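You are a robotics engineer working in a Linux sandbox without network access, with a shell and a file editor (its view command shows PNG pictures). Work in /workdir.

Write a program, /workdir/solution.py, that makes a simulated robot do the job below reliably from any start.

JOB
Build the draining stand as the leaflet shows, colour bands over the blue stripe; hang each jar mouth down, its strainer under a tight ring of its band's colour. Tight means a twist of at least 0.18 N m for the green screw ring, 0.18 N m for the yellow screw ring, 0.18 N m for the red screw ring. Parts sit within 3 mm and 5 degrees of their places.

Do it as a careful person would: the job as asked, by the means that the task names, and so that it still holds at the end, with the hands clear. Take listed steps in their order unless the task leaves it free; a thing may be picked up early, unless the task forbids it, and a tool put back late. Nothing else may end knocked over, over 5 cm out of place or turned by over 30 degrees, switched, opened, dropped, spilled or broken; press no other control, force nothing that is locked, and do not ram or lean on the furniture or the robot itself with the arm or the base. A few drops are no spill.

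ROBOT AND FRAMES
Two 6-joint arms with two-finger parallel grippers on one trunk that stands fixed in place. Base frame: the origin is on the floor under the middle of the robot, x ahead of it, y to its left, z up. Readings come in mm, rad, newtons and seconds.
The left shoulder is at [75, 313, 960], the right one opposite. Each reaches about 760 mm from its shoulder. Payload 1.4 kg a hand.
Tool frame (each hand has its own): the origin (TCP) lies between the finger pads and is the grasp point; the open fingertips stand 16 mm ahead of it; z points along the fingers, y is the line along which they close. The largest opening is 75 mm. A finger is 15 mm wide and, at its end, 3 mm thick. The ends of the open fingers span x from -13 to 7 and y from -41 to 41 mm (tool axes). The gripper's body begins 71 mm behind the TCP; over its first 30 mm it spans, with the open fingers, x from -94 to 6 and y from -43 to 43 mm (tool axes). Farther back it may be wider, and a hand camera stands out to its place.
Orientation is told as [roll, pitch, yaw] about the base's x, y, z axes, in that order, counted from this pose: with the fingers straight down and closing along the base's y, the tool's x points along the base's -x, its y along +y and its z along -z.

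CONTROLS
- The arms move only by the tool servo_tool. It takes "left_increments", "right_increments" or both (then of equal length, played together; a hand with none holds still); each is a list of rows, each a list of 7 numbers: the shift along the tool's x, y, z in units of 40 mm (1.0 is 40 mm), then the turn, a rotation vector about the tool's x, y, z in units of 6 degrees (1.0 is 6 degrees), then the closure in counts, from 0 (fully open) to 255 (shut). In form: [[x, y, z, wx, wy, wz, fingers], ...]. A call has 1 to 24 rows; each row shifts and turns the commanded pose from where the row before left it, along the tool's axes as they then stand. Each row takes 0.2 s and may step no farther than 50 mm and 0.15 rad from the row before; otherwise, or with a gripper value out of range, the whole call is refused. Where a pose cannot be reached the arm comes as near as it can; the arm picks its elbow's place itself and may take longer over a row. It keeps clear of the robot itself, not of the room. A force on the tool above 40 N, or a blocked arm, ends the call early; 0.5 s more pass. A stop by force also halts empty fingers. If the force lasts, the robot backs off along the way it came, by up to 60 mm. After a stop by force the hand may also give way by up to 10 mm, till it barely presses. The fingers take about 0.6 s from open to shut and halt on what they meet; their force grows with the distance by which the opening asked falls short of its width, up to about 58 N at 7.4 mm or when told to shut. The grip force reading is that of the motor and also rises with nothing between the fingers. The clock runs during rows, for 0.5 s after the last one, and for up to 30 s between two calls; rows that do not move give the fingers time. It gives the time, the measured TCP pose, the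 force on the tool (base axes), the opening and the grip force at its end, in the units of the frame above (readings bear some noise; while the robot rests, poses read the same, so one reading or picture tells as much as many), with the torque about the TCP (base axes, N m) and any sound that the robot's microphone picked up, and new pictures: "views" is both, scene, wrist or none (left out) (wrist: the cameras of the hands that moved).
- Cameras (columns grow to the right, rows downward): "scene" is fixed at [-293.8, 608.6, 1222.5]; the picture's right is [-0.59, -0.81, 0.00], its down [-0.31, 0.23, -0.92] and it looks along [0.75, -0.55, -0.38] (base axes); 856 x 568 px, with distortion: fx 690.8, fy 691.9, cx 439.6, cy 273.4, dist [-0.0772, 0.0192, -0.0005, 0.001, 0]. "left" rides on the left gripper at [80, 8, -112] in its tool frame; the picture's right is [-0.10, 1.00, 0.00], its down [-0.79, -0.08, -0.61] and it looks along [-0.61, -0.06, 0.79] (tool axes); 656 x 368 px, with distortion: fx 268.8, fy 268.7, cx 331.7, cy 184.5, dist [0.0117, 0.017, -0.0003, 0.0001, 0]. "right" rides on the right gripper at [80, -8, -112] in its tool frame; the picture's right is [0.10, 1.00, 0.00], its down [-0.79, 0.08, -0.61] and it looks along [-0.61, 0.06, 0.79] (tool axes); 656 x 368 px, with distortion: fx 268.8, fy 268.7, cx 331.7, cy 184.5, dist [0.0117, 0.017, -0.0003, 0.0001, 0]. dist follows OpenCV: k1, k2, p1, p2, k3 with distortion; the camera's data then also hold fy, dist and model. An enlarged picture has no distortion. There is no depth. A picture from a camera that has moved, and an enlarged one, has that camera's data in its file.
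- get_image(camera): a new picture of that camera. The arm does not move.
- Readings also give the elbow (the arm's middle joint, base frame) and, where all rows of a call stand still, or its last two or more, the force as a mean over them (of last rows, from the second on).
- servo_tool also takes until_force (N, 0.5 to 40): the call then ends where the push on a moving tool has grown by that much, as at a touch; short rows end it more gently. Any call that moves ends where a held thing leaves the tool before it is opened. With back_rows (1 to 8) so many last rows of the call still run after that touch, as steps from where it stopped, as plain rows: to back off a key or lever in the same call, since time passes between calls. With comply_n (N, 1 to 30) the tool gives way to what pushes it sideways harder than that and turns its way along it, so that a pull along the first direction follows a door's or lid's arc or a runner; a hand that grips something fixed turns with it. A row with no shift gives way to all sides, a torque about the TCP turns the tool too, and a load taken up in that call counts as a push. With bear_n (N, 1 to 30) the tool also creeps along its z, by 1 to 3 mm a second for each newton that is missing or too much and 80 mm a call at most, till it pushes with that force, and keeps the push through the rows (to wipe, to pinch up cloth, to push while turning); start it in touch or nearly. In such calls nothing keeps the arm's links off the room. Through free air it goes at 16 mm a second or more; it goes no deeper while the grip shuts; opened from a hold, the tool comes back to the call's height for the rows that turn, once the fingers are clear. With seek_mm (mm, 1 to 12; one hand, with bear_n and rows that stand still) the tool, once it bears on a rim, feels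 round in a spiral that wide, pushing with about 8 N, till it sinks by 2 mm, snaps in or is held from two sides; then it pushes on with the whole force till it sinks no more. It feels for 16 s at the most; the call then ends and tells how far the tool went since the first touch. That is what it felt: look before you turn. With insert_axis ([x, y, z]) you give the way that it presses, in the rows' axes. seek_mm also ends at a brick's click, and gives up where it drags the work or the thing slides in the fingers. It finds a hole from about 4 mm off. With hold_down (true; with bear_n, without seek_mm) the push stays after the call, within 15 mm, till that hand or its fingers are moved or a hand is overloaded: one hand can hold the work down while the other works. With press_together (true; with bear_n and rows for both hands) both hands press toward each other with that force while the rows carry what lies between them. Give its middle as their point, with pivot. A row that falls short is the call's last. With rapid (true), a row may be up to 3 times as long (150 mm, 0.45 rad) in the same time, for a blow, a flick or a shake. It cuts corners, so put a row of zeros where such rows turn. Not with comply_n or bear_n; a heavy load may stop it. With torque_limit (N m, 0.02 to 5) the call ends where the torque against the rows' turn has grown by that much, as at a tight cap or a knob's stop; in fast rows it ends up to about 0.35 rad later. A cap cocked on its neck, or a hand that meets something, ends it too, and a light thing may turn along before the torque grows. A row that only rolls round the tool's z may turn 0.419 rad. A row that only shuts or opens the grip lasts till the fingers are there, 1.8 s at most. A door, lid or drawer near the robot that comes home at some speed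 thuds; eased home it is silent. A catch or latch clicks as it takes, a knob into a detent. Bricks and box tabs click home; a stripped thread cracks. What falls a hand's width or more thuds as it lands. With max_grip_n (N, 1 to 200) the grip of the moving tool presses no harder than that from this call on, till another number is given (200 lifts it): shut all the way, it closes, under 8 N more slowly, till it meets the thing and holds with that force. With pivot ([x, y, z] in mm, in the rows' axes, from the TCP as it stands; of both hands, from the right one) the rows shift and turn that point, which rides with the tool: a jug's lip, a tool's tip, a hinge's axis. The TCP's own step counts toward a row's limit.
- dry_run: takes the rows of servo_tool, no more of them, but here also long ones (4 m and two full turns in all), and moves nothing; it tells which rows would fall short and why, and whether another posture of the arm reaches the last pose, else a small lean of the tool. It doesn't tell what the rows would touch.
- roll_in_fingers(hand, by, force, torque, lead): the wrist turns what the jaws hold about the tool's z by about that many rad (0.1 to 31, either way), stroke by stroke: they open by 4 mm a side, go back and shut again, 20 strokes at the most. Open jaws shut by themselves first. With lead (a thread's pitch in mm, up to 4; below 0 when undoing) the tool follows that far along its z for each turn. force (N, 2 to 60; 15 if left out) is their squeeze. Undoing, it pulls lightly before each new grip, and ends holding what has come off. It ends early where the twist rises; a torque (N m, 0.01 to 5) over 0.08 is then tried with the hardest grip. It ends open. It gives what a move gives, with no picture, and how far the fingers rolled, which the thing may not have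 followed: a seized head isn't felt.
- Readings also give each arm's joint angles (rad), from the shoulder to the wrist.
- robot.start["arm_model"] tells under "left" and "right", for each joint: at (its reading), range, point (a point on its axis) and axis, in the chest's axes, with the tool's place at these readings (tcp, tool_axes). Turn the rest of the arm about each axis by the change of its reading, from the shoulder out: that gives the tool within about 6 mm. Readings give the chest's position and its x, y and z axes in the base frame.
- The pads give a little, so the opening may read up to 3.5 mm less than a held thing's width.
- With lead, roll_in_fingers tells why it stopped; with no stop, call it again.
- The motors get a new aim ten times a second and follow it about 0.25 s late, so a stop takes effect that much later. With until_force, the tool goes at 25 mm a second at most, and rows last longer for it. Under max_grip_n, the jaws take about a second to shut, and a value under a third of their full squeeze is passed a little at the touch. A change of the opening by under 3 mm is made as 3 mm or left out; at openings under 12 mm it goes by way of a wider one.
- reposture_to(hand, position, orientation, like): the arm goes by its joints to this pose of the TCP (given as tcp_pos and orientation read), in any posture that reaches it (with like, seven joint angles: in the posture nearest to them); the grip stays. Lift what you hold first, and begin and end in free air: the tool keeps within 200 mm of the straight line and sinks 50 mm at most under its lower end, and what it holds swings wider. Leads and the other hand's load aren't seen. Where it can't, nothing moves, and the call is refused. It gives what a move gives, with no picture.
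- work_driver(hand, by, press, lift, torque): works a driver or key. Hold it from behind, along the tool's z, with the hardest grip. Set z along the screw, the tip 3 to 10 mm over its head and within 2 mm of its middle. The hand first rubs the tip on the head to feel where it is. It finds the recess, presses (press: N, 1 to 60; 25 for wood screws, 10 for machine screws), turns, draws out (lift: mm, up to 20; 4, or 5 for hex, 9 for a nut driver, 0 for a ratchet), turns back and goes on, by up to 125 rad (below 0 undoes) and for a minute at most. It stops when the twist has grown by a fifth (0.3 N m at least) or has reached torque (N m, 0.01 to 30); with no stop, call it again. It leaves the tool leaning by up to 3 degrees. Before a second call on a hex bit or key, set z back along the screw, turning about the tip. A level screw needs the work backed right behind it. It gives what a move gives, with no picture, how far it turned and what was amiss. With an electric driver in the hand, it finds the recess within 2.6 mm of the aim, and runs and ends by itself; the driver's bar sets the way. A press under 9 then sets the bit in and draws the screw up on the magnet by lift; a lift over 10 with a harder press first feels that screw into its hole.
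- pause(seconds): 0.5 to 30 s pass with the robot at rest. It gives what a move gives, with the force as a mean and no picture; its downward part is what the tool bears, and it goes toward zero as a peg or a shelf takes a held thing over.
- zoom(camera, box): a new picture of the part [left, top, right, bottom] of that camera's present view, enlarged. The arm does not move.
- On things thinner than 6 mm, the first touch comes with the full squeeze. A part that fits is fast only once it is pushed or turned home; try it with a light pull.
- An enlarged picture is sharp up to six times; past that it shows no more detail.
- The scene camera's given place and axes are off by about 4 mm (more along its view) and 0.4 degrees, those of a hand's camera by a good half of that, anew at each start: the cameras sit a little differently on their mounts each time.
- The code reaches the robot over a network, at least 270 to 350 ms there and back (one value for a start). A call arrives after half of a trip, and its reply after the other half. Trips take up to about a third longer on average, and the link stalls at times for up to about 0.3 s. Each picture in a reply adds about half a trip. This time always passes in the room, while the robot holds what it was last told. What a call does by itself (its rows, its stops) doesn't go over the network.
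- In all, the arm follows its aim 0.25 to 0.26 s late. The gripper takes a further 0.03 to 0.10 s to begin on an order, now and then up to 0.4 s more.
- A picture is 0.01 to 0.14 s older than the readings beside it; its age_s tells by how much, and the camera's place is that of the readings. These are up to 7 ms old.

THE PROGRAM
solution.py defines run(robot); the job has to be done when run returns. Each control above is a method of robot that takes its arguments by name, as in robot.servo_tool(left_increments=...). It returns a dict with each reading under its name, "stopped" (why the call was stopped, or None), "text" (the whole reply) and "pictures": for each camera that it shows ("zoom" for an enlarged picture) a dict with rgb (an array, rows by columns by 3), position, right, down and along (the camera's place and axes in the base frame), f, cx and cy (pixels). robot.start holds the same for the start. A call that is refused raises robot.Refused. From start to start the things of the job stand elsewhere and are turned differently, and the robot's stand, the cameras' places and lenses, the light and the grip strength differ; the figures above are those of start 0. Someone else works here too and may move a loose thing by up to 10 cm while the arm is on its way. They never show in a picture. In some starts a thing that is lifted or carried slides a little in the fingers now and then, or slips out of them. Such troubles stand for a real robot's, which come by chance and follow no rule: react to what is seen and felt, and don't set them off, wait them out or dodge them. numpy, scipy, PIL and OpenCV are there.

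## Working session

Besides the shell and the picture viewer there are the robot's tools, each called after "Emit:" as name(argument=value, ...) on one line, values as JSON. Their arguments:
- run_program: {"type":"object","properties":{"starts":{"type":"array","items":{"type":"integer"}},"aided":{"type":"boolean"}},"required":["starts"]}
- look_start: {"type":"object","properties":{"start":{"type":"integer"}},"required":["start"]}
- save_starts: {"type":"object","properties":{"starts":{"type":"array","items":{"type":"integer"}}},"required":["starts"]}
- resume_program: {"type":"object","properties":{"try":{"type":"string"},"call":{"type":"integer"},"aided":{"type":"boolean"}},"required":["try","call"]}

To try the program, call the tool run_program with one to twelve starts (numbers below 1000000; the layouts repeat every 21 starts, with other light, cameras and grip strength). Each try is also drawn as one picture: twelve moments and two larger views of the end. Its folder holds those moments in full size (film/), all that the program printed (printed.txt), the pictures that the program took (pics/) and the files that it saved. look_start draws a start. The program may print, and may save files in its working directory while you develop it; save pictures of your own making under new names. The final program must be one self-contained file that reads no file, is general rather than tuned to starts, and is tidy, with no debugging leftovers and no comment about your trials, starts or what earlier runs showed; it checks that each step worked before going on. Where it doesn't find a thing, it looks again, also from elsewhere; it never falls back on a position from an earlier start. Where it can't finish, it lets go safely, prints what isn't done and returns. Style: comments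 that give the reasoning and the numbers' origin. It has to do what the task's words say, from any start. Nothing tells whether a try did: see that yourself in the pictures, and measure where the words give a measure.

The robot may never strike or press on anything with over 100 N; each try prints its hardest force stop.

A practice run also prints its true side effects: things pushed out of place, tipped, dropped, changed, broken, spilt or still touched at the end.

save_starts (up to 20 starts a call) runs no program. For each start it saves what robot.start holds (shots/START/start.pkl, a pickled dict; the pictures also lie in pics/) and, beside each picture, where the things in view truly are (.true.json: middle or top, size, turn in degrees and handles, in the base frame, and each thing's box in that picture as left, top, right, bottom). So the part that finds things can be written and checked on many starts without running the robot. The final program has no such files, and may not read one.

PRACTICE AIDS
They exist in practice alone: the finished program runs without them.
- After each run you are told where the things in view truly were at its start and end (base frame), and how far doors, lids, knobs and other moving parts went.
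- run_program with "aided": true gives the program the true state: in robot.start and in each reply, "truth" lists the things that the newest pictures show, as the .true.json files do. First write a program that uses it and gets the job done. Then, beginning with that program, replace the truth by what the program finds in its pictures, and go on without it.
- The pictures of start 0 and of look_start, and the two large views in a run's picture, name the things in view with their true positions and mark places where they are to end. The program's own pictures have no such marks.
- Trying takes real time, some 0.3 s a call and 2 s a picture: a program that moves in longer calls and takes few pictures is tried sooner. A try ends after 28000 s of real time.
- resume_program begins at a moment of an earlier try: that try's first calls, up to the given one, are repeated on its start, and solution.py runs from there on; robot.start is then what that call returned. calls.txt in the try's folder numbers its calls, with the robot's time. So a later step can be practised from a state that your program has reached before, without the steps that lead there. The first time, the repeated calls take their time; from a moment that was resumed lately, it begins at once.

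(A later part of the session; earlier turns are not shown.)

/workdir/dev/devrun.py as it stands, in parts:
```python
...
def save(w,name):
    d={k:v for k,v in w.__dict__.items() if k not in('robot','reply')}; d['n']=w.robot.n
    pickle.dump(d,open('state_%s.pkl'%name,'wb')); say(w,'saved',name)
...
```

```bash
cd /workdir/runs/029_start24; awk '$1>=820 && $1<=846' trace.txt | cut -c1-200; ls | grep -E "^(r|m)0(81|82|84|85).*jpg"; cat /workdir/dev/t_s.py; cat /workdir/dev/src/85_motion.py
```

```text
820 1410s servo_tool r rows 2 sum [ 0.1 -0.8  0.2  0.   0.1 -0. ] grip 255 -> p [336.7, -67.2, 866.1] w 36.4 f [-0.5, 0.3, 0.5] t [0.01, 0.0, -0.02] 
821 1412s servo_tool r rows 2 sum [-0.5 -0.1  0.5  0.   0.   0.1] grip 255 -> p [336.8, -66.7, 864.6] w 36.4 f [-1.1, -0.7, -1.1] t [-0.01, -0.04, 0.02] 
825 1415s servo_tool r rows 2 sum [9.5 0.6 6.7 0.4 1.1 0.5] grip 255 -> p [339.3, -67.5, 856.5] w 36.4 f [0.4, -1.3, 1.2] t [0.01, 0.01, 0.01] 
826 1417s servo_tool r rows 2 sum [ 0.2  1.8  0.3 -0.1 -0.   0.2] grip 255 -> p [337.1, -67.8, 854.4] w 36.4 f [1.4, -0.2, 0.3] t [-0.01, 0.06, 0.0] 
827 1418s servo_tool r rows 2 sum [-0.8 -1.3 -0.2  0.1 -0.1 -0.1] grip 255 -> p [337.1, -67.8, 854.3] w 36.4 f [0.0, 0.4, -0.5] t [0.04, -0.04, 0.03] 
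828 1419s servo_tool r rows 2 sum [-0.4 -0.6 -0.1  0.  -0.  -0.1] grip 255 -> p [337.5, -67.3, 854.5] w 36.4 f [0.0, -0.1, 0.1] t [-0.01, -0.01, -0.02] 
829 1420s servo_tool r rows 2 sum [-0.1 -0.1 -0.2  0.  -0.  -0. ] grip 255 -> p [337.5, -67.3, 854.4] w 36.4 f [-0.5, 0.4, -0.5] t [0.0, -0.03, 0.0] 
830 1422s servo_tool r rows 2 sum [-0.1 -0.  -0.1  0.  -0.  -0. ] grip 255 -> p [337.5, -67.3, 854.4] w 36.4 f [-1.1, -0.7, 0.6] t [0.02, 0.01, 0.02] 
831 1423s servo_tool r rows 1 sum [ 2.9 -0.5  2.7  0.1  0.1  0. ] grip 255 -> p [338.5, -66.8, 851.3] w 36.4 f [2.4, 0.5, 0.4] t [0.0, 0.0, 0.03] 
832 1424s servo_tool r rows 1 sum [3.  0.2 2.6 0.1 0.1 0. ] grip 255 -> p [339.0, -65.8, 848.3] w 36.4 f [0.8, 0.8, 1.0] t [-0.03, 0.03, 0.0] 
833 1425s servo_tool r rows 1 sum [ 3.1  0.1  2.6  0.  -0.  -0. ] grip 255 -> p [339.6, -64.5, 846.9] w 36.4 f [-0.7, -0.2, 3.0] t [0.0, 0.06, 0.03] 
834 1426s servo_tool r rows 1 sum [ 3.1  0.1  2.6  0.  -0.  -0. ] grip 255 -> p [340.1, -62.7, 846.8] w 36.4 f [-0.2, -1.6, 3.5] t [-0.02, 0.07, 0.02] 
835 1431s servo_tool r rows 18 sum [ 4.5  7.3 -3.9 -0.6  1.5  1.5] grip 255 -> p [338.0, -65.5, 846.2] w 36.4 f [0.0, -0.1, 2.2] t [0.02, 0.03, 0.01] 
836 1435s servo_tool r rows 18 sum [-1.8  2.5 -4.4  0.2  0.2  0.7] grip 255 -> p [333.4, -67.0, 846.0] w 36.4 f [1.9, 0.0, 2.9] t [0.03, 0.1, 0.0] 
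837 1436s servo_tool r rows 2 sum [-14.   -3.1  -2.3   0.3  -3.   -1.1] grip 255 -> p [333.5, -67.3, 847.3] w 36.4 f [3.0, 0.6, -0.1] t [-0.02, 0.04, -0.03] 
838 1438s servo_tool r rows 1 sum [-7.8 -0.1 -6.3 -0.   0.   0. ] grip 255 -> p [328.4, -69.5, 853.0] w 36.4 f [-0.3, -0.4, -1.3] t [-0.01, -0.01, 0.02] 
839 1439s servo_tool r rows 4 sum [-36.7   0.3 -30.1  -0.    0.    0. ] grip 255 -> p [329.8, -68.5, 901.6] w 36.4 f [-0.1, -0.5, -1.4] t [0.05, -0.04, 0.01] 
844 1445s servo_tool l rows 1 sum [-0.2 -1.8 -2.7  0.2 -0.4  0.1] grip 0 -> p [315.9, 32.4, 924.8] w 75.0 f [-0.5, -0.6, 0.6] t [0.01, 0.0, 0.04] 
845 1446s servo_tool r rows 1 sum [ 1.8  3.1  0.9 -0.2 -0.1  0.1] grip 255 -> p [328.6, -69.8, 901.5] w 36.4 f [1.8, 0.1, -0.5] t [0.0, 0.0, -0.01] 
846 1451s servo_tool l rows 20 sum [ -92.9  216.  -312.6  -44.8  -42.1   45.1] grip 0 -> p [167.1, 449.6, 975.7] w 75.0 f [0.3, 0.0, 1.4] t [0.02, -0.04, 0.05] 
m0817l.jpg
m0817r.jpg
m0824l.jpg
m0824r.jpg
m0854l.jpg
m0854r.jpg
m0858l.jpg
m0858r.jpg
r0814jarl.jpg
r0814jarr.jpg
r0814strl.jpg
r0814strr.jpg
r0842jarl.jpg
r0842jarr.jpg
r0842strl.jpg
r0842strr.jpg
r0851jarl.jpg
r0851jarr.jpg
r0851strl.jpg
r0851strr.jpg
from t_j import *
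run=sys.argv[1]; ims=[]
for n in sys.argv[2:]:
    views,things,est,table=load(glob.glob(f'/workdir/runs/{run}/{n}*.pkl')[0])
    th=things[0]
    for v in views[-2:]:
        im=big(v,[th],[x for x in est.things if x is not th],3,60)
        cv2.putText(im:=im.copy(),n+v.stance.arm.hand[0],(3,14),0,0.5,(255,0,0),1); ims.append(im)
sheet(ims,5,250)


# ----------------------------------------------------------------------------------------------------------------
# Moving. The joints are soft, about 0.4 N for each mm that the aim leads the tool, and they stick. So the aim is
# kept track of, each move is corrected by the readings, and a push is simply an aim that lies beyond the touch.
# ----------------------------------------------------------------------------------------------------------------

TRAILING = 22.0  # mm; in free air a hand comes to rest within 15 mm of its aim, even with a load


class Mishap(Exception):
    """Something didn't go as planned; the step is begun again from what can then be seen."""


class Body:
    """Both arms with their cameras."""

    def __init__(self, robot):
        self.robot, self.reply = robot, robot.start
        self.arms = {hand: Arm(hand, robot.start) for hand in HANDS}

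    def other(self, arm):
        return self.arms[HANDS[1 - HANDS.index(arm.hand)]]

    def note(self, reply):
        self.reply = reply
        for hand, arm in self.arms.items():
            arm.angles, arm.width = read_angles(reply, hand), reply[hand + "_grip_width"]
            arm.force = np.array(reply.get(hand + "_mean force", reply[hand + "_ft_force"]))
            arm.torque = np.array(reply[hand + "_torque"])

    def play(self, aims, **options):
        """Leads each arm through its list of aims, a row for each. Returns why it was stopped, if it was."""
        rows = {}
        for arm, path in aims.items():
            tools = links(np.vstack([arm.aim, path]))[3]
            if np.isnan(tools).any():
                raise Mishap("the way leads out of the arm's reach")
            steps = inverse(tools[:-1]) @ tools[1:]
            rows[arm] = np.c_[steps[:, :3, 3] / 40, rotation_vector(steps[:, :3, :3]) / (6 * DEG),
                              np.full(len(steps), arm.closure)]
        for part in np.array_split(np.arange(len(path)), -(-len(path) // 24)):
            self.note(self.robot.servo_tool(**{arm.hand + "_increments": rows[arm][part].tolist() for arm in rows}, **options))
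            stopped = self.reply["stopped"]
            # After a stop, and after a row that has fallen short, the robot takes the pose it has reached for its aim.
            short = [arm for arm in aims if any(key.startswith(arm.hand + " hand out of reach") for key in self.reply)]
            for arm in aims:
                arm.aim = arm.angles.copy() if stopped or arm in short else np.array(aims[arm][part[-1]])
            for arm in short:
                if path_length(np.array([arm.angles, aims[arm][-1]]))[0] > TRAILING:
                    arm.shyness = min(arm.shyness + 10, 30)
                    stopped = stopped or f"the robot has held its {arm.hand} arm back"
            if stopped or short:
                return stopped
        return None

    def move(self, aims):
        """Plays rows that nothing should stop."""
        stopped = self.play(aims)
        if stopped:
            raise Mishap(stopped)

    def follow(self, ways):
        """Takes each arm along the corners of its way, gently at both ends. An empty hand goes at up to 200 mm a second,
        and a full one at 120, so that what slips out of it isn't thrown."""
        dense, lengths = {}, {}
        for arm, corners in ways.items():
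            corners = np.vstack([arm.aim, corners])
            dense[arm] = np.vstack([corners[:1]] + [np.linspace(a, b, 25)[1:] for a, b in zip(corners, corners[1:])])
            lengths[arm] = np.r_[0, np.cumsum(path_length(dense[arm]) + 1e-6)]
            arm.wobble = np.zeros(6)
        longest = max(length[-1] for length in lengths.values())
        marks, stride = [0.0], 24 if any(arm.held for arm in ways) else 40
        while marks[-1] < longest:
            marks.append(marks[-1] + min(stride, 10 + 0.7 * marks[-1], 4 + 0.45 * (longest - marks[-1])))
        shares = np.minimum(np.array(marks[1:]) / longest, 1)
        self.move({arm: np.c_[tuple(np.interp(shares * lengths[arm][-1], lengths[arm], a) for a in dense[arm].T)]
                   for arm in ways})
        for arm in ways:
            self.check_free(arm)

    def check_free(self, arm):
        """The arms are too soft to be stopped by force in time. A hand that trails its aim by far has met something."""
        if path_length(np.array([arm.aim, arm.angles]))[0] > TRAILING:
            raise Mishap(f"the {arm.hand} hand has met something")

    def line_to(self, arm, change, step):
        """Aims that shift the tool along a straight line, and turn it if the change has six numbers."""
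        change = np.r_[change, np.zeros(6 - len(change))]
        count = int(max(norm(change[:3]), 150 * norm(change[3:])) / step) + 1
        angles = arm.angles_for(nudged(arm.tool(), np.linspace(0, 1, count + 1)[:, None] * change))
        return arm.aim + angles[1:] - angles[0]

    def nudge(self, arm, change, step=12.0):
        """Goes along a straight line, as far as the arm's reach allows."""
        aims = self.line_to(arm, change, step)
        aims = aims[np.minimum.accumulate(leeway(aims)) > min(leeway(arm.aim), 0) - 3 * DEG]
        if not len(aims):
            raise Mishap("the way leads out of the arm's reach")
        self.move({arm: aims})

    def glide(self, arm, T, within=1.0, point=(0, 0, 0), height=0.6):
        """Goes straight to a pose through free air, and corrects till this point of the tool reads within so many mm
        of its place; an error in height counts by the given share."""
        for attempt in range(6):
            now = arm.tool()
            change = difference(now, T)
            miss = (T - now)[:3] @ np.r_[point, 1]
            if max(norm(miss * [1, 1, height]), 80 * norm(change[3:])) < within:
                break
            aims = self.line_to(arm, change * (np.array([1, 1, height, 0.5, 0.5, 0.5]) if attempt else 1), 12)
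            # A joint only moves once its aim leads by its sticking. Making up half of that keeps it from hunting.
            way = np.tanh((aims[-1] - arm.aim) / (0.08 * DEG))
            aims += 0.5 * np.abs(way) * (STICKING * way - (arm.aim - arm.angles))
            self.move({arm: np.vstack([aims, aims[-1]])})
            self.check_free(arm)

    def relax(self, arm):
        """Takes the aim back to where the tool is, so that it no longer pushes."""
        lead = path_length(np.array([arm.aim, arm.angles]))[0]
        self.move({arm: np.linspace(arm.aim, arm.angles, 2 + int(lead / 10))[1:]})

    def fingers(self, arm, width):
        """Opens to a width, or shuts with all the force at 0."""
        closure = float(np.clip(round(255 * (1 - width / WIDEST)), 0, 255))
        if closure != arm.closure:
            arm.closure = closure
            self.move({arm: [arm.aim]})

    def stances(self):
        return {hand: Stance(arm) for hand, arm in self.arms.items()}

    def look(self, arms, around=None):
        """New views from the arms' cameras, enlarged round the given points if there are any."""
        self.note(self.robot.pause(seconds=0.5))  # an arm creeps on for a moment after a move
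        stances, views = self.stances(), []
        for arm in arms:
            if around is None:
                picture = self.robot.get_image(camera=arm.hand)["pictures"][arm.hand]
            else:
                whole = View(arm.first_picture, arm.hand, stances)
                pixels = np.clip(whole.project(around), 0, whole.size)
                half = np.minimum(np.maximum(np.ptp(pixels, axis=0) / 2 + 10, whole.size / 12), whole.size / 2)
                middle = np.clip((pixels.min(0) + pixels.max(0)) / 2, half, whole.size - half)
                box = np.r_[middle - half, middle + half].round().astype(int).tolist()
                picture = self.robot.zoom(camera=arm.hand, box=box)["pictures"]["zoom"]
            views.append(View(picture, arm.hand, stances))
        return views
```

```bash
cd /workdir/dev; python - <<'E'
from PIL import Image
import glob
R='/workdir/runs/029_start24/'
fs=['r0814jarl','r0814jarr','m0824l','m0824r','r0842jarl','r0842jarr']
W=Image.new('RGB',(1312,368*3))
for i,f in enumerate(fs):
    im=Image.open(R+f+'.jpg'); im.thumbnail((656,368)); W.paste(im,((i%2)*656,(i//2)*368))
W.save('/workdir/view/a.png')
E
```

```text
(no output)
```

View /workdir/view/a.png

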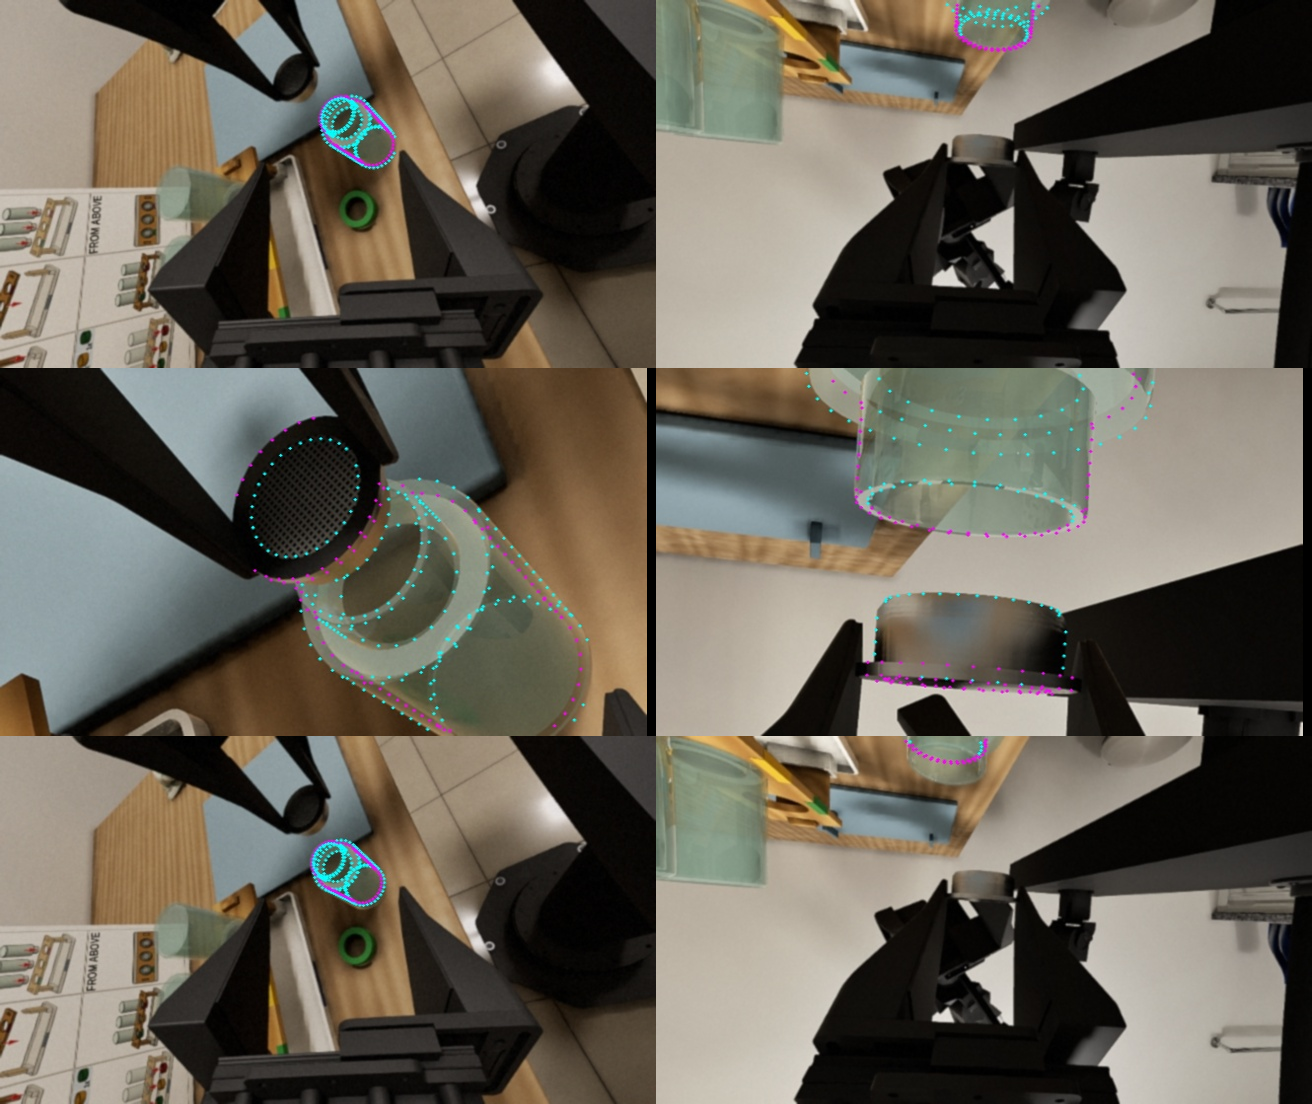

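```bash
cd /workdir/dev; cat src/70_finding.py
```

```text
# ----------------------------------------------------------------------------------------------------------------
# Finding things. All views vote on where a colour lies over the table; the thing's cross-section is slid over
# these votes, and the best guesses are then fitted to the pictures' edges.
# ----------------------------------------------------------------------------------------------------------------

WHOLE_TABLE = ((170, -700), (930, 760))  # what lies beyond, neither arm can reach
LOOKS = {"board": "blue", "leaflet": "white", "cloth": "white", "dish": "white", "bar": "wood", "leg": "wood",
         "jar": "jade", "strainer": "steel"}
LEVEL, LOOSE = spread(20, 0.2, 0.1, 20), spread(20, 12, 25, 25)  # lying flat on a known top, or anyhow
VIEW_DOUBT = spread(0.7, 0.7, 0.3, 0.3)  # what a single view may be off by
# The flat parts have nearly the same outline when they are turned over about their widest rim.
FLIPS = {"ring": pose(0 * UP, DOWN), "strainer": pose((2 * STRAINER_HALF - FLANGE) * UP, DOWN)}


def ground(things, points):
    """Height of the table, board or dish floor under the points."""
    height = np.full(np.shape(points)[:-1], TABLE)
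    for thing in things:
        if thing.kind in ("board", "dish"):
            inside = (np.abs((points[..., :2] - thing.pose[:2, 3]) @ thing.pose[:2, :2]) < thing.shape.corners.max(0)[:2])
            height = np.where(inside.all(-1), TABLE + (BOARD if thing.kind == "board" else DISH_FLOOR), height)
    return height


def votes(views, colour, points, screens=()):
    """The share of the views that see the colour at each point, other than on the screens. Near views count most."""
    yes, seen = 0, 0.05
    for view in views:
        pixels = view.project(points)
        weight = view.within(pixels) * np.minimum(1, 400 / norm(points - view.camera[:3, 3])) ** 2
        yes, seen = yes + weight * view.sample(pixels, colour, screens), seen + weight * view.sample(pixels, "lit")
    return (yes / seen).astype(np.float32)


def table_top(views):
    """The table's outline: the least rectangle round all that shows its colour."""
    xs, ys = np.arange(100, 1150, 8.0), np.arange(-900, 1000, 8.0)
    points = np.stack(np.broadcast_arrays(xs[:, None], ys, TABLE), -1)
    bare = np.maximum(votes(views, "table", points), votes(views, "blue", points + BOARD * UP)) > 0.6
    _, labels, stats, _ = cv2.connectedComponentsWithStats(cv2.morphologyEx(bare.astype(np.uint8), cv2.MORPH_OPEN,
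                                                                            np.ones((4, 4))))
    bare &= (labels > 0) & (stats[labels, cv2.CC_STAT_AREA] > 300)
    corners = cv2.boxPoints(cv2.minAreaRect(points[bare][:, :2].astype(np.float32)))
    return Convex([(x, y, z) for x, y in corners for z in (-1e4, 1e4)])


def lookalikes(colour, things):
    """Those of the things on the table that could be mistaken for one of this colour."""
    colours = set(colour.replace("steel", "steel white").split())
    return [thing for thing in things if thing.colour and not thing.holder and colours & set(thing.colour.split())]


def guesses(kind, colour, views, table, things, area, count, rests=None):
    """Up to count poses for each way of lying, as (score, pose), best first."""
    shape = SHAPES[kind]
    cell = np.clip(shape.radius / 12, 3, 10)
    border = shape.radius + 4 * cell
    xs, ys = (np.arange(a - border, b + border, cell) for a, b in zip(*area))
    flat = np.stack(np.broadcast_arrays(xs[:, None], ys, 0.0), -1)
    floor = ground([] if kind in ("board", "dish", "leaflet") else things, flat)
    on_table = table.distance(flat) < (-18 if colour == "steel" else 0)  # the grey floor beyond the edge is much like steel
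    steps = cell * np.arange(-int(border / cell), int(border / cell) + 1)
    screens = lookalikes(colour, things)
    found = []
    for rest in rests or shape.rests:
        level = flat + (floor + rest.level)[..., None] * UP
        share = votes(views, colour, level, screens) * on_table
        patch = np.stack(np.broadcast_arrays(steps[:, None], steps, rest.level), -1)
        spins = np.arange(0, rest.period + 1e-6, max(4 * DEG, 1.5 * cell / shape.radius))
        scores = []
        for spin in spins:
            section = local(turn(2, spin) @ rest.pose, patch)
            inside = np.any([body.distance(section) < 0.2 for body in shape.coloured], 0).astype(np.float32)
            rim = cv2.dilate(inside, cv2.getStructuringElement(cv2.MORPH_ELLIPSE, (7, 7))) - inside
            scores.append(cv2.filter2D(share, -1, inside / inside.sum() - 0.7 * rim / rim.sum()))
        score, best_spin = np.max(scores, 0), spins[np.argmax(scores, 0)]
        score[((flat[..., :2] < area[0]) | (flat[..., :2] > area[1])).any(-1) | ~on_table] = 0
        for other in things:
            if other.holder is None:
                score[other.distance(level) < 2] = 0
        for _ in range(count):
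            at = np.unravel_index(score.argmax(), score.shape)
            if score[at] > 0.1:
                found.append((score[at], pose(flat[at] + floor[at] * UP) @ turn(2, best_spin[at]) @ rest.pose))
            score[norm(flat - flat[at]) < 0.9 * shape.radius] = 0
    return sorted(found, key=lambda guess: -guess[0])


def refine(thing, views, others, uncertainty, rounds):
    """Fits one thing to the views, which stay as they are."""
    start, seen = thing.pose, []
    for seen in searches(views, [thing], others, rounds):
        for share in (1 / 2, 1 / 3):
            H = np.diag(uncertainty ** -2.0)
            pull = -H @ difference(start, thing.pose)
            for sighting in seen:
                (H6, pull6), axes = sighting.equations(share, VIEW_DOUBT), sighting.axes()
                H, pull = H + axes.T @ H6 @ axes, pull + axes.T @ pull6
            thing.pose = nudged(thing.pose, np.linalg.solve(H, pull))
    return seen


def sweep(thing, views, others, uncertainty):
    """Tries thousands of poses round the thing's, and keeps the one whose edges, all together, lie on the sharpest
    steps. Edge by edge, a fit would slip onto a neighbouring one, as on the dish's narrow rim."""
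    seen = [sighting.steps(uncertainty) for sighting in sightings(views, [thing], others)]
    if seen:
        sharpness, rows = (np.vstack(part) for part in zip(*seen))
        last, best, random = sharpness.shape[1] - 1, np.zeros(6), np.random.default_rng(0)
        for share in (1, 0.6, 0.35, 0.2, 0.1):
            changes = best + share * uncertainty * random.normal(size=(1000, 6))
            places = np.clip((changes @ rows.T + last / 2).round().astype(int), 0, last)
            score = cv2.GaussianBlur(sharpness, (9, 1), 1.5 * share)[np.arange(len(rows)), places].mean(1)
            best = changes[(score - 0.004 * norm(changes / uncertainty) ** 2).argmax()]
        thing.pose = nudged(thing.pose, best)


class Fix:
    """Where one view by itself puts a thing. It takes a sighting's place in the joint estimate."""

    def __init__(self, sighting, others, uncertainty):
        self.view, self.thing, self.axes = sighting.view, sighting.thing, sighting.axes
        trial, others = self.thing.copy(), [other for other in others if other is not self.thing]
        sweep(trial, [self.view], others, uncertainty)
        self.seen = refine(trial, [self.view], others, uncertainty, [(1, False), (0.6, False)])
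        self.sureness = sum((seen.equations(1 / 3, MODEL_DOUBT)[0] for seen in self.seen), np.zeros((6, 6)))
        self.pose = inverse(self.view.camera) @ trial.seen_from(self.view)

    def equations(self, *_):
        """A fix that is more than five times its own error from what all else says counts less and less."""
        miss = difference(self.thing.seen_from(self.view), self.view.camera @ self.pose)
        H = self.sureness / (1 + miss @ self.sureness @ miss / 25)
        return H, H @ miss


def agreement(seen):
    """How well the pictures bear a pose out, from 0 to 1: half by the colour along its outline, half by its edges.
    Steel that is in a hand mirrors the black fingers, so there only the edges count."""
    contrast = np.concatenate([np.zeros(3)] + [s.contrast() for s in seen])
    hits = np.concatenate([np.zeros(3)] + [s.misses() < s.reach / 2.5 for s in seen])
    if seen and seen[0].thing.holder and seen[0].thing.colour == "steel":
        return hits.mean()
    return (contrast.mean() + hits.mean()) / 2


def best_views(thing, views, others, count):
    """The views that show the most of the thing from the nearest."""
    seen = sightings(views, [thing], others)
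    worth = [len(s.edges) * np.median(norm(s.locate()[3])) for s in seen]
    return [seen[i].view for i in np.argsort(worth)[::-1][:count]]


def laid_flat(thing, things):
    """The thing's pose set exactly on the top under it or in its seat, if it lies nearly so; else None."""
    floor = ground([other for other in things if other is not thing], thing.pose[:3, 3])
    ways = [(shifted(rest.pose, floor * UP), thing.shape.round and rest.period) for rest in thing.shape.rests]
    if thing.base and thing.seat is not None:
        ways = [(thing.base.pose @ thing.seat, False)]
    for T, can_roll in ways:
        up = unit(UP - thing.pose[:3, 2] * thing.pose[2, 2]) if can_roll else thing.pose[:3, :3] @ T[2, :3]
        rise = T[2, 3] - thing.pose[2, 3]
        if angle_between(up, UP) < 5 * DEG and abs(rise) < 2.5:
            return nudged(thing.pose, np.r_[0, 0, rise, cross(up, UP)])
    return None


def colour_rounds(shape):
    reach = max(10, shape.radius / 5)
    return [(reach, True)] * 2 + [(reach / 2, True), (reach / 3, True), (3, False), (1.5, False)]


def implausible(thing, things):
    """What counts against a small part's pose: each mm that it would lie inside a board or the dish, or float over
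    all that could bear it, beyond the 3 mm that its place may be off by."""
    corners = carry(thing.place(), thing.shape.corners)
    apart = [(other.kind, other.distance(corners).min()) for other in things if not other.holder]
    sunk = max([-gap for kind, gap in apart if kind in ("board", "dish")] + [3]) - 3
    afloat = max(min([gap for _, gap in apart] + [corners[:, 2].min() - TABLE]), 3) - 3
    return (0.08 * sunk + min(0.02 * afloat, 0.15)) * thing.shape.round


def ways_to_lie(kind, T, things):
    """Level poses and leaning ones that a part may truly have if its cross-section suggests T."""
    def propped(start, uphill, lift, lean):
        return nudged(start, np.r_[lift * UP, cross(uphill, UP) * lean * DEG])

    # A cross-section hardly tells a lying part's two ends apart, nor a board's length from its width.
    lying = abs(T[2, 2]) < 0.5
    spins = (0, 90) if kind == "board" else (0, 180) if lying else (0,)
    level, leaning = [nudged(T, np.r_[0, 0, 0, 0, 0, spin * DEG]) for spin in spins], []
    rim = circle(SHAPES[kind].radius, 0, 16)[:, :3]
    steps = ground(things, T[:3, 3] + rim) - ground(things, T[:3, 3])
    if lying and "jar" in kind:  # each of its many rims may be taken for the next one, and either end may be propped up
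        leaning = [propped(start, end * start[:3, 2], 16, 24) for start in level for end in (-1, 1)]
        level = [start @ pose(slide * UP) for start in level for slide in (0, -14, 14)]
    elif kind in FLIPS and np.ptp(steps):  # at a board's edge it may lie on it, beside it or across it
        leaning = [propped(start, unit(steps @ rim), steps.max() - 2, lean) for start in level for lean in (24, 50)]
        level = [shifted(start, step * UP) for start in level for step in np.unique(steps)]
    return level, leaning


def fit_guess(kind, colour, T, views, things):
    """The ways to fit a guess to the views, as (agreement, thing)."""
    near, rounds = best_views(Thing(kind, T, colour), views, things, 6), colour_rounds(SHAPES[kind])

    def fit(start, flat):
        """The usual way of lying wins a close call, and lying flat wins over leaning on something."""
        thing = Thing(kind, start, colour)
        seen = refine(thing, near, things, LEVEL if flat else LOOSE, rounds if flat else rounds[:2] + rounds)
        return agreement(seen) + 0.05 * (start[2, 2] > 0.5) - 0.06 * (not flat) - implausible(thing, things), thing

    level, leaning = ways_to_lie(kind, T, things)
    fits = [fit(start, True) for start in level]
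    leaning += [thing.pose for merit, thing in fits if thing.shape.round and merit > 0.12]
    tilted = [fit(start, False) for start in leaning]
    merit, thing = max(fits + tilted, key=lambda fit: fit[0])
    if kind in FLIPS and merit > 0.25 and laid_flat(thing, things) is None:  # a poor guess may only have led to its place
        place = pose([*thing.pose[:2, 3], ground(things, thing.pose[:3, 3])])
        fits += [fit(place @ rest.pose, True) for rest in thing.shape.rests[:2]]
    return fits + tilted


def find(kind, colour, views, table, things, area=WHOLE_TABLE, count=1, rests=None):
    """Up to count things of a kind that are not among the known ones, as (agreement, thing), best first."""
    options = guesses(kind, colour, views, table, things, area, count + 1, rests)
    if kind == "cloth":  # it has no edges to fit
        return [(1.0, Thing(kind, T, colour)) for _, T in options[:1]]
    fits = [fit for score, T in options if score > 0.4 * options[:count][-1][0]
            for fit in fit_guess(kind, colour, T, views, things)]
    found, taken = [], lookalikes(colour, things)
    for merit, thing in sorted(fits, key=lambda fit: -fit[0]):
        if all(other.distance(thing.pose[:3, 3]) > 0 and norm(other.pose[:3, 3] - thing.pose[:3, 3]) > 28 for other in taken):
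            found.append((merit, thing))
            taken.append(thing)
    return found[:count]


def uncertainty_of(thing, things):
    """Sets a thing exactly on the top under it if it lies nearly so, and tells how sure its pose then is."""
    flat = laid_flat(thing, things)
    if flat is None:
        return spread(5, 3, 6, 6)
    thing.pose = flat
    return spread(5, 0.15, 0.05, 5)


PARTS = [("board", None, 2), ("dish", None, 1), ("bar", None, 1), *[("ring", colour, 1) for colour in BANDS],
         ("leg", None, 2), ("leaflet", None, 1), ("cloth", None, 1), ("jar", None, 3), ("strainer", None, 3)]
SURE = 0.5  # the agreement from which a small part needs no closer look


def convincing(merit, thing):
    """Chance fits stay under about 0.25 and true ones pass 0.45. But a jar is so faint that it may get only 0.32, and
    so may a board, whose edges hide behind what lies on it; nothing else is like a board, though."""
    return merit > {"jar": 0.29, "board": 0.2}.get(thing.kind, 0.38)


def first_estimate(arms, views):
    """Calibrates both arms and finds all the parts, from views that are still some degrees off."""
    table, rough = table_top(views), Estimate(arms)
    for kind, colour, _ in PARTS:
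        if kind in ("dish", "bar", "board", "ring"):
            colour = colour or LOOKS[kind]
            options = guesses(kind, colour, views, table, [], WHOLE_TABLE, 1, SHAPES[kind].rests[:1])
            if options:
                rough.add(Thing(kind, options[0][1], colour), spread(25, 6 if kind in ("bar", "ring") else 0.1, 0.1, 10))
    rough.adjust(views, searches(views, rough.things, rough.things, [(r, True) for r in (60, 45, 34, 25, 18, 13, 10, 7, 5, 4)]))
    for _ in range(2):
        table, estimate = table_top(views), Estimate(arms)
        add_missing(estimate, views, table, PARTS[:7])
        rounds = [(10, True), (7, True), (5, True), (4, False), (2.5, False), (1.5, False)]
        estimate.adjust(views, searches(views, estimate.things, estimate.things, rounds))
    add_missing(estimate, views, table, PARTS)
    estimate.adjust(views, searches(views, estimate.things, estimate.things, [(3, False), (2, False), (1.5, False)]))
    return estimate, table


def add_missing(estimate, views, table, parts):
    for kind, colour, count in parts:
        colour = colour or LOOKS[kind]
        missing = count - sum(thing.colour == colour for thing in estimate.all(kind))
        rests = SHAPES[kind].rests[:None if SHAPES[kind].round else 1]  # legs and bar come in their holders
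        for merit, thing in find(kind, colour, views, table, estimate.things, WHOLE_TABLE, missing, rests) if missing else ():
            thing.merit = merit
            if merit > SURE if thing.shape.round else convincing(merit, thing):
                estimate.add(thing, uncertainty_of(thing, estimate.things))


def long_wall(dish, side):
    """Points on one of the dish's long outer walls: three where its 60 mm stripe would be, and four beside that."""
    return carry(dish.pose, np.array([(x, side * 54.0, 7) for x in (-20, 0, 20, -60, -45, 45, 60)]))


def stripe_evidence(dish, views, things):
    """How sure the stripe is to be on the dish's -y wall, and on its +y wall. In the wall's shade it looks nearly
    black. A view that shows it adds up to 0.6, and one that shows a plain wall takes off up to 0.2."""
    evidence = np.zeros(2)
    for side, view in itertools.product((-1, 1), views):
        wall = long_wall(dish, side)
        pixels, toward = view.project(wall), unit(view.camera[:3, 3] - wall[1])
        if side * dish.pose[:3, 1] @ toward > 0.3 and view.within(pixels).all() and not hidden_by(things, view, wall).any():
            brightness = tints(view.sample(pixels[None]))[0, :, 0]
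            evidence[int(side > 0)] += np.clip(np.median(brightness[3:]) - np.median(brightness[:3]) - 0.3, -0.2, 0.6)
    return evidence


def shows_mesh(ring, view):
    """Whether an enlarged view shows a strainer through the ring. Its 1 mm holes make the brightness swing by 20 % or
    more about the mean of the surroundings; the inside of a bare jar, by under 2 %."""
    steps = np.arange(-11, 11.1, 0.25)
    disc = np.stack(np.broadcast_arrays(steps[:, None], steps, 0.0), -1)
    points = carry(ring.pose, disc.reshape(-1, 3))
    inside = (norm(disc) < 11) & ~hidden_by([ring], view, points).reshape(disc.shape[:2])
    brightness = tints(view.sample(view.project(points).reshape(*disc.shape[:2], 2)))[..., 0]
    return np.median(np.abs(brightness - cv2.GaussianBlur(brightness, (0, 0), 3))[inside]) > 0.05


def read_bands(bar, views):
    """Turns the bar's frame so that its bands lie toward -y, and tells the place of each colour's hole along it."""
    patch = np.c_[tuple(grid((-7, 0, 7), (-35.5, -33), (BAR_HALF,)))]
    points = np.stack([patch + x * X for x in HOLES])
    readings = []
    for T in (bar.pose, bar.pose @ turn(2, np.pi)):
        shares = {colour: votes(views, colour, carry(T, points)).mean(-1) for colour in BANDS}
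        for order in itertools.permutations(BANDS):
            readings.append((sum(shares[colour][i] for i, colour in enumerate(order)), T, order))
    _, bar.pose, order = max(readings, key=lambda reading: reading[0])
    return dict(zip(order, HOLES))
```

```bash
cd /workdir/dev; cat src/50_pictures.py src/60_estimate.py; cat t_r.py
```

```text
# ----------------------------------------------------------------------------------------------------------------
# Pictures.
# ----------------------------------------------------------------------------------------------------------------


def ramp(value, zero, one):
    return np.clip((value - zero) / (one - zero), 0, 1)


def tints(rgb):
    """Brightness, warmth (red over blue) and greenness, as logarithms, so that shade changes only the first."""
    r, g, b = np.moveaxis(np.log(rgb.astype(np.float32) + 4), -1, 0)
    return np.stack([np.maximum(np.maximum(r, g), b), r - b, g - (r + b) / 2], -1)


def white_of(pictures):
    """A camera's tints for white, from the brightest nearly colourless pixels: dish, leaflet and walls."""
    t = np.vstack([tints(cv2.resize(p["rgb"], None, fx=0.25, fy=0.25, interpolation=cv2.INTER_AREA)).reshape(-1, 3)
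                   for p in pictures])
    t = t[(np.abs(t[:, 1] - 0.07) < 0.27) & (np.abs(t[:, 2]) < 0.12)]
    return np.median(t[t[:, 0] > np.percentile(t[:, 0], 85)], 0)


# How well a pixel fits each colour, from its brightness v, warmth w and greenness g against white. The limits lie
# half way between the materials: (w, g) is about (0.45, 0.05) for the table, (0.8, 0.16) for the wooden parts,
# (-0.23, 0.04) for the boards, (-0.1, 0.11) for the jars and (-0.05, -0.01) for the strainers' steel.
COLOURS = {
    "lit": lambda v, w, g: np.maximum(ramp(v, -1.6, -1.25), ramp(np.hypot(w, 2 * g), 0.5, 0.8) * ramp(v, -2.2, -1.8)),
    "table": lambda v, w, g: ramp(w, 0.18, 0.28) * ramp(w, 0.72, 0.62) * ramp(np.abs(g - 0.05), 0.07, 0.045),
    "blue": lambda v, w, g: ramp(w, -0.08, -0.16) * ramp(g, 0.085, 0.06),
    "white": lambda v, w, g: ramp(np.abs(w - 0.03), 0.19, 0.1) * ramp(np.abs(g), 0.065, 0.035) * ramp(v, -1.1, -0.7),
    "steel": lambda v, w, g: ramp(np.abs(w + 0.02), 0.15, 0.09) * ramp(g, 0.028, 0.008) * ramp(g, -0.08, -0.05),
    "jade": lambda v, w, g: ramp(g - 0.2 * np.maximum(w, 0), 0.05, 0.08) * ramp(w, 0.35, 0.25) * ramp(g, 0.3, 0.22),
    "wood": lambda v, w, g: ramp(w, 0.5, 0.68) * ramp(g, 0.085, 0.125) * ramp(g - 0.27 * w, 0.03, -0.02),
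    "green": lambda v, w, g: ramp(g - 0.25 * np.maximum(w, 0), 0.22, 0.4) * ramp(w, 0.6, 0.4),
    "yellow": lambda v, w, g: ramp(w, 0.6, 0.9) * ramp(g - 0.25 * w, 0.0, 0.07),
    "red": lambda v, w, g: ramp(g, -0.1, -0.3),
}


class View:
    """One picture, with both arms as they stood when it was taken."""

    def __init__(self, picture, hand, stances):
        self.stances, self.stance = stances, stances[hand]
        self.other = stances[HANDS[1 - HANDS.index(hand)]]
        self.image = cv2.GaussianBlur(picture["rgb"], (0, 0), 0.7)
        self.size = np.array(self.image.shape[1::-1])
        self.focal = np.array([picture["f"], picture.get("fy", picture["f"])])
        self.centre = np.array([picture["cx"], picture["cy"]])
        self.lens = picture.get("dist", np.zeros(5))
        self.maps = {}

    @property
    def camera(self):
        return self.stance.camera

    def project(self, points):
        p = local(self.camera, points)
        x, y = np.moveaxis(p[..., :2] / np.maximum(p[..., 2:], 1), -1, 0)
        k1, k2, p1, p2 = self.lens[:4]
        r2 = np.minimum(x * x + y * y, 4)
        k = 1 + k1 * r2 + k2 * r2 * r2
        return np.stack([x * k + 2 * p1 * x * y + p2 * (r2 + 2 * x * x),
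                         y * k + 2 * p2 * x * y + p1 * (r2 + 2 * y * y)], -1) * self.focal + self.centre

    def within(self, pixels, border=3):
        return ((pixels > border) & (pixels < self.size - 1 - border)).all(-1)

    def colour(self, name):
        """How well each pixel fits a colour, or any of several, as in "green jade"."""
        if name not in self.maps:
            t = tints(cv2.GaussianBlur(self.image, (0, 0), 0.7)) - self.stance.arm.white.astype(np.float32)
            v, w, g = np.moveaxis(t, -1, 0)
            shade = 1 - 0.35 * np.clip(v, -1.5, 0)  # the cameras' tone curve makes colours stronger in the shade
            fit = np.max([COLOURS[one](v, w / shade, g / shade) for one in name.split()], 0)
            self.maps[name] = (fit * (self.past_hands() if name == "lit" else self.colour("lit"))).astype(np.uint8)
        return self.maps[name]

    def past_hands(self):
        """A mask that is 255 where neither hand nor arm covers the picture."""
        mask = np.full(self.image.shape[:2], 255, np.uint8)
        for body in self.stance.own_hand.bodies:
            self.blank(mask, carry(self.stance.tool, body.corners))
        centres, radii = self.other.balls
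        depths = local(self.camera, centres)[:, 2]
        for pixel, depth, radius in zip(self.project(centres), depths, radii):
            if depth > 60 and np.abs(pixel).max() < 1e4:
                cv2.circle(mask, pixel.astype(int).tolist(), int(self.focal[0] * (radius + 2) / depth), 0, -1)
        return mask

    def blank(self, mask, corners):
        if local(self.camera, corners)[:, 2].min() > -60:
            pixels = np.clip(self.project(corners), -1e4, 1e4)
            cv2.fillConvexPoly(mask, cv2.convexHull(pixels.astype(np.int32)), 0)

    def sample(self, pixels, colour=None, screens=()):
        """The picture, or how well it fits a colour (0 to 1), at an array of pixels. Where one of the screens shows,
        no colour fits."""
        source = self.image if colour is None else self.colour(colour)
        for screen in screens:
            source = source.copy()
            self.blank(source, carry(screen.pose, screen.shape.corners))
        values = cv2.remap(source, pixels.astype(np.float32), None, cv2.INTER_LINEAR, borderMode=cv2.BORDER_REPLICATE)
        return values / np.float32(1 if colour is None else 255)

    def hands_hide(self, points):
        eye = self.camera[:3, 3]
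        tool = self.stance.tool
        return self.stance.own_hand.hides(local(tool, eye), local(tool, points), 0.1) | behind(self.other.balls, eye, points)


def behind(balls, eye, points):
    centres, radii = balls
    length = norm(points - eye)[:, None]
    along = (points - eye) / length @ (centres - eye).T
    aside = norm(centres - eye) ** 2 - along ** 2
    return ((aside < (radii + 3) ** 2) & (along > 0) & (along < length + 5)).any(1)


class Thing:
    """A thing on the table or in a hand. Its pose is told in the base frame, or in the tool's frame of its holder."""

    def __init__(self, kind, T, colour=None, holder=None):
        self.kind, self.pose, self.colour, self.holder = kind, T, colour, holder
        self.base = None  # the dish or jar that it has been fitted to, and that takes it along
        self.seat = None  # its pose in that base's frame, once it has been seen to sit there

    @property
    def shape(self):
        return SHAPES[self.kind]

    def copy(self):
        return Thing(self.kind, self.pose, self.colour, self.holder)

    def seen_from(self, view):
        return self.pose if self.holder is None else view.stances[self.holder.hand].tool @ self.pose

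    def place(self):
        return self.pose if self.holder is None else self.holder.tool() @ self.pose

    def distance(self, points):
        return self.shape.distance(local(self.place(), points))


def hidden_by(things, view, points):
    """Which points lie behind one of the things or behind a hand."""
    eye = view.camera[:3, 3]
    hidden = view.hands_hide(points)
    length = norm(points - eye)
    rays = (points - eye) / length[:, None]
    for thing in things:
        T = thing.seen_from(view)
        along = np.clip(rays @ (T[:3, 3] - eye), 0, length)
        near = ~hidden & (norm(eye + along[:, None] * rays - T[:3, 3]) < thing.shape.radius)
        if near.any():
            hidden[near] = thing.shape.hides(local(T, eye), local(T, points[near]), 1.5)
    return hidden


class Sighting:
    """The edges of one thing that one view should show, and where it does show them."""

    def __init__(self, view, thing, others):
        self.view, self.thing = view, thing
        T = thing.seen_from(view)
        eye = local(T, view.camera[:3, 3])
        edges = thing.shape.outline(eye)
        edges = edges[view.within(view.project(carry(T, edges[:, :3])))]
        # A point is on the outline where the sight line just beside it misses the thing; that tells its inner side.
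        self.side = np.zeros(len(edges))
        if len(edges):
            points = edges[:, :3]
            beside = unit(cross(points - eye, edges[:, 3:])) * 1.2
            hits = [np.any([body.hides(eye, 2 * (points + k * beside) - eye, 0) for body in thing.shape.coloured], 0)
                    for k in (1, -1)]
            keep = ~hidden_by([other for other in others if other is not thing], view, carry(T, points))
            for body in thing.shape.opaque:
                keep &= ~body.hides(eye, points, 0.8)
            edges, self.side = edges[keep], (1.0 * hits[0] - hits[1])[keep]
        self.edges = edges
        self.weight = np.zeros(len(edges))

    def locate(self):
        """The points in the base frame and in the picture, and the picture's direction across each edge."""
        T = self.thing.seen_from(self.view)
        points, along = carry(T, self.edges[:, :3]), self.edges[:, 3:] @ T[:3, :3].T
        beside = unit(cross(points - self.view.camera[:3, 3], along))
        pixels, ahead, across = self.view.project(np.stack([points, points + 0.1 * along, points + 0.1 * beside]))
        tangent = unit(ahead - pixels)
        normal = np.c_[-tangent[:, 1], tangent[:, 0]]
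        scale = 10 * ((across - pixels) * normal).sum(1)
        return points, pixels, normal * np.sign(scale)[:, None], beside * np.abs(scale)[:, None]

    def axes(self):
        """Turns a change of the thing's pose, which for a held thing is told in the tool's axes, into the base's."""
        holder = self.thing.holder
        return np.kron(np.eye(2), self.view.stances[holder.hand].tool[:3, :3] if holder else np.eye(3))

    def search(self, reach, by_colour):
        """Looks up to reach mm across each edge: for where the thing's colour ends, or else for any sharp step."""
        _, pixels, normal, slope = self.locate()
        self.reach = reach = max(3.0 if by_colour else 2.0, reach * np.median(norm(slope)))
        step = max(0.5, reach / 12)
        offsets = np.arange(-reach - 2 * step, reach + 2.1 * step, step)
        track = pixels[:, None] + normal[:, None] * offsets[:, None]
        if by_colour:
            fit = self.view.sample(track, self.thing.colour) - 0.5 * self.view.sample(track, "lit")
            gain = np.cumsum(fit * -self.side[:, None], 1)
            gain -= 0.02 * np.abs(offsets) / step
            best = np.clip(gain.argmax(1), 1, len(offsets) - 2)
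            rows = np.arange(len(best))
            clear = np.minimum(gain[rows, best] - gain[rows, np.maximum(best - 3, 0)],
                               gain[rows, best] - gain[rows, np.minimum(best + 3, len(offsets) - 1)])
            found, self.weight = offsets[best] + step / 2, ramp(clear, 0.15, 0.6) * np.abs(self.side)
        else:
            tangent = np.c_[-normal[:, 1], normal[:, 0]][:, None]
            profile = sum(self.view.sample(track + k * tangent) for k in (-1.5, 0, 1.5)) / 3
            slope = norm(profile[:, 2:] - profile[:, :-2]) / (2 * step)
            left, middle, right = slope[:, :-2], slope[:, 1:-1], slope[:, 2:]
            merit = ((middle >= left) & (middle >= right)) * np.sqrt(middle) * np.exp(-(offsets[2:-2] / reach) ** 2)
            at = np.arange(len(merit)), merit.argmax(1)
            bend = np.minimum(left[at] - 2 * middle[at] + right[at], -1e-6)
            found = offsets[2:-2][at[1]] + step * np.clip(0.5 * (left[at] - right[at]) / bend, -0.5, 0.5)
            self.weight = ramp(middle[at], 2.5, 8) * (merit[at] > 0)
        self.targets = pixels + normal * found[:, None]

    def equations(self, share, doubt):
        """Normal equations for a change of the thing's pose against the camera. Points that are off by more than
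        this share of the reach count less and less; doubt is the error that all the points may have in common."""
        tolerance = share * self.reach
        points, pixels, normal, slope = self.locate()
        miss = ((self.targets - pixels) * normal).sum(1)
        rows = np.c_[slope, cross(points - self.thing.seen_from(self.view)[:3, 3], slope)]
        weight = self.weight / (1 + (miss / tolerance) ** 2) ** 2 / (2 * tolerance) ** 2
        H = rows.T @ (rows * weight[:, None])
        # Distance shows only in the apparent size, and the model's size is true to some 0.3 mm.
        sight = np.r_[points.mean(0) - self.view.camera[:3, 3], 0, 0, 0] * 0.3 / self.thing.shape.radius
        damp = np.linalg.inv(np.eye(6) + H @ (np.diag(doubt ** 2) + np.outer(sight, sight)))
        return damp @ H, damp @ (rows.T @ (weight * miss))

    def steps(self, uncertainty, reach=30):
        """How sharply the picture changes at each of some places across each edge, and by how many of these places
        the edge shifts with a change of the thing's pose."""
        points, pixels, normal, slope = self.locate()
        rows = np.c_[slope, cross(points - self.thing.seen_from(self.view)[:3, 3], slope)] @ self.axes()
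        step = max(0.8, np.median(norm(rows * uncertainty)) / 9)
        profile = self.view.sample(pixels[:, None] + normal[:, None] * step * np.arange(-reach - 1, reach + 2)[:, None])
        return np.sqrt(ramp(norm(profile[:, 2:] - profile[:, :-2]), 4, 90)).astype(np.float32), rows / step

    def misses(self):
        _, pixels, normal, _ = self.locate()
        return np.where(self.weight > 0.3, np.abs(((self.targets - pixels) * normal).sum(1)), 99)

    def contrast(self):
        """For each point of the outline, how much more of the thing's colour lies just inside than just outside."""
        _, pixels, normal, slope = self.locate()
        inward = normal * (self.side * np.clip(2 * norm(slope), 2, 8))[:, None]
        track = np.stack([pixels + inward, pixels - inward], 1)
        colour, lit = self.view.sample(track, self.thing.colour), self.view.sample(track, "lit")
        return (colour[:, 0] - colour[:, 1])[(self.side != 0) & (lit[:, 0] > 0.5)]


# ----------------------------------------------------------------------------------------------------------------
# One joint estimate of both arms' errors and of all the things' poses, with its covariance.
# ----------------------------------------------------------------------------------------------------------------


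def spread(shift, height, tilt, spin):
    """How uncertain a pose is: sideways and in height (mm), in tilt and about the upright (degrees)."""
    return np.array([shift, shift, height, tilt * DEG, tilt * DEG, spin * DEG])


MODEL_DOUBT = spread(0.15, 0.15, 0.1, 0.1)  # a model's edges are no truer than this, however many are seen


def sightings(views, things, others):
    found = []
    for view, thing in itertools.product(views, things):
        centre = local(view.camera, thing.seen_from(view)[:3, 3])
        edge = np.abs(centre[:2] / max(centre[2], 1) * view.focal + view.centre - view.size / 2) - view.size / 2
        if centre[2] > 0 and edge.max() * centre[2] / view.focal[0] < 2 * thing.shape.radius:
            found.append(Sighting(view, thing, others))
    return [s for s in found if len(s.edges) >= 6]


def searches(views, things, others, rounds):
    """Looks for the things' edges again and again. Each round is (reach in mm, whether to go by colour)."""
    for number, (reach, by_colour) in enumerate(rounds):
        if number % 2 == 0:
            seen = sightings(views, things, others)
        for sighting in seen:
            sighting.search(reach, by_colour)
        yield seen


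class Estimate:
    def __init__(self, arms):
        self.arms, self.things = arms, []
        self.covariance = np.diag(np.tile(ERROR_SPREAD, 2) ** 2)
        self.head_start = np.concatenate([arms[hand].errors - USUAL_ERRORS for hand in HANDS])

    def block(self, owner):
        size = len(ERROR_SPREAD)
        if isinstance(owner, Arm):
            return HANDS.index(owner.hand) * size + np.arange(size)
        return 2 * size + 6 * self.things.index(owner) + np.arange(6)

    def all(self, kind):
        return [thing for thing in self.things if thing.kind == kind]

    def add(self, thing, uncertainty):
        """Takes a thing in, or starts afresh with one that has been moved."""
        if thing not in self.things:
            self.things.append(thing)
            self.covariance = np.pad(self.covariance, (0, 6))
        block = self.block(thing)
        self.covariance[block, :] = self.covariance[:, block] = 0
        self.loosen(thing, uncertainty)

    def loosen(self, owner, uncertainty):
        block = self.block(owner)
        self.covariance[block, block] += uncertainty ** 2

    def remove(self, thing):
        block = self.block(thing)
        self.covariance = np.delete(np.delete(self.covariance, block, 0), block, 1)
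        self.things.remove(thing)

    def adjust(self, views, rounds):
        """Fits everything to what the views show. rounds yields, one after the other, lists of their sightings."""
        stances = list({id(s): s for view in views for s in view.stances.values()}.values())
        kept = len(self.covariance)
        prior = np.zeros((kept + 6 * len(stances),) * 2)
        prior[:kept, :kept] = np.linalg.inv(self.covariance)
        prior[kept:, kept:] = np.diag(np.tile(WOBBLE_SPREAD, len(stances)) ** -2.0)
        offset = np.concatenate([np.zeros(kept)] + [s.wobble for s in stances])
        offset[:len(self.head_start)], self.head_start = self.head_start, ()
        columns = {id(s): np.r_[self.block(s.arm), kept + 6 * i + np.arange(6)] for i, s in enumerate(stances)}
        H = prior
        for stance in stances:
            stance.update()
        for seen in rounds:
            for share in (1 / 2, 1 / 3):
                H, pull = prior.copy(), -prior @ offset
                for sighting in seen:
                    slope = self.slope(sighting, columns, len(prior))
                    used = np.flatnonzero(slope.any(0))
                    H6, pull6 = sighting.equations(share, MODEL_DOUBT)
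                    H[np.ix_(used, used)] += slope[:, used].T @ H6 @ slope[:, used]
                    pull[used] += slope[:, used].T @ pull6
                change = np.linalg.solve(H, pull)
                offset += change
                for arm in self.arms.values():
                    arm.errors = arm.errors + change[self.block(arm)]
                for thing in self.things:
                    thing.pose = nudged(thing.pose, change[self.block(thing)])
                for stance in stances:
                    stance.wobble = offset[columns[id(stance)][-6:]]
                    stance.update()
        self.covariance = np.linalg.inv(H)[:kept, :kept]

    def slope(self, sighting, columns, size):
        """How the thing moves against the camera with each unknown."""
        view, thing = sighting.view, sighting.thing
        centre = thing.seen_from(view)[:3, 3]
        slope = np.zeros((6, size))
        slope[:, columns[id(view.stance)]] = -moved_to(centre - view.stance.camera[:3, 3]) @ view.stance.camera_slope
        slope[:, self.block(thing)] = sighting.axes()
        if thing.holder:
            stance = view.stances[thing.holder.hand]
            slope[:, columns[id(stance)]] += moved_to(centre - stance.tool[:3, 3]) @ stance.tool_slope
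        slope[np.abs(slope) < 1e-7] = 0
        return slope

from t_j import *
import time
class H(lib.Handler):
    def __init__(s,est): s.estimate=est; s.arms=est.arms
    def trace(s,what,*a): s.a=a
def redo(f):
    views,things,est,table=load(f); th=things[0]; h=H(est); T=th.pose.copy()
    try: r='%.0f'%h.recognise(th,views)
    except Lost: r='LOST'
    return r,h.a[2],difference(T,h.a[1].pose)*SS,len(views),th
if __name__=='__main__':
  n=0; t0=time.time()
  for pat in sys.argv[1:]:
    for f in sorted(glob.glob('/workdir/runs/'+pat+'.pkl')):
        r,m,d,k,th=redo(f); n+=1
        if r=='LOST' or float(r)>7: print(f[14:],'held' if th.holder else '',k,r,'%.2f'%m,d.round(),flush=True)
  print(n,'%.0fs'%(time.time()-t0))
```

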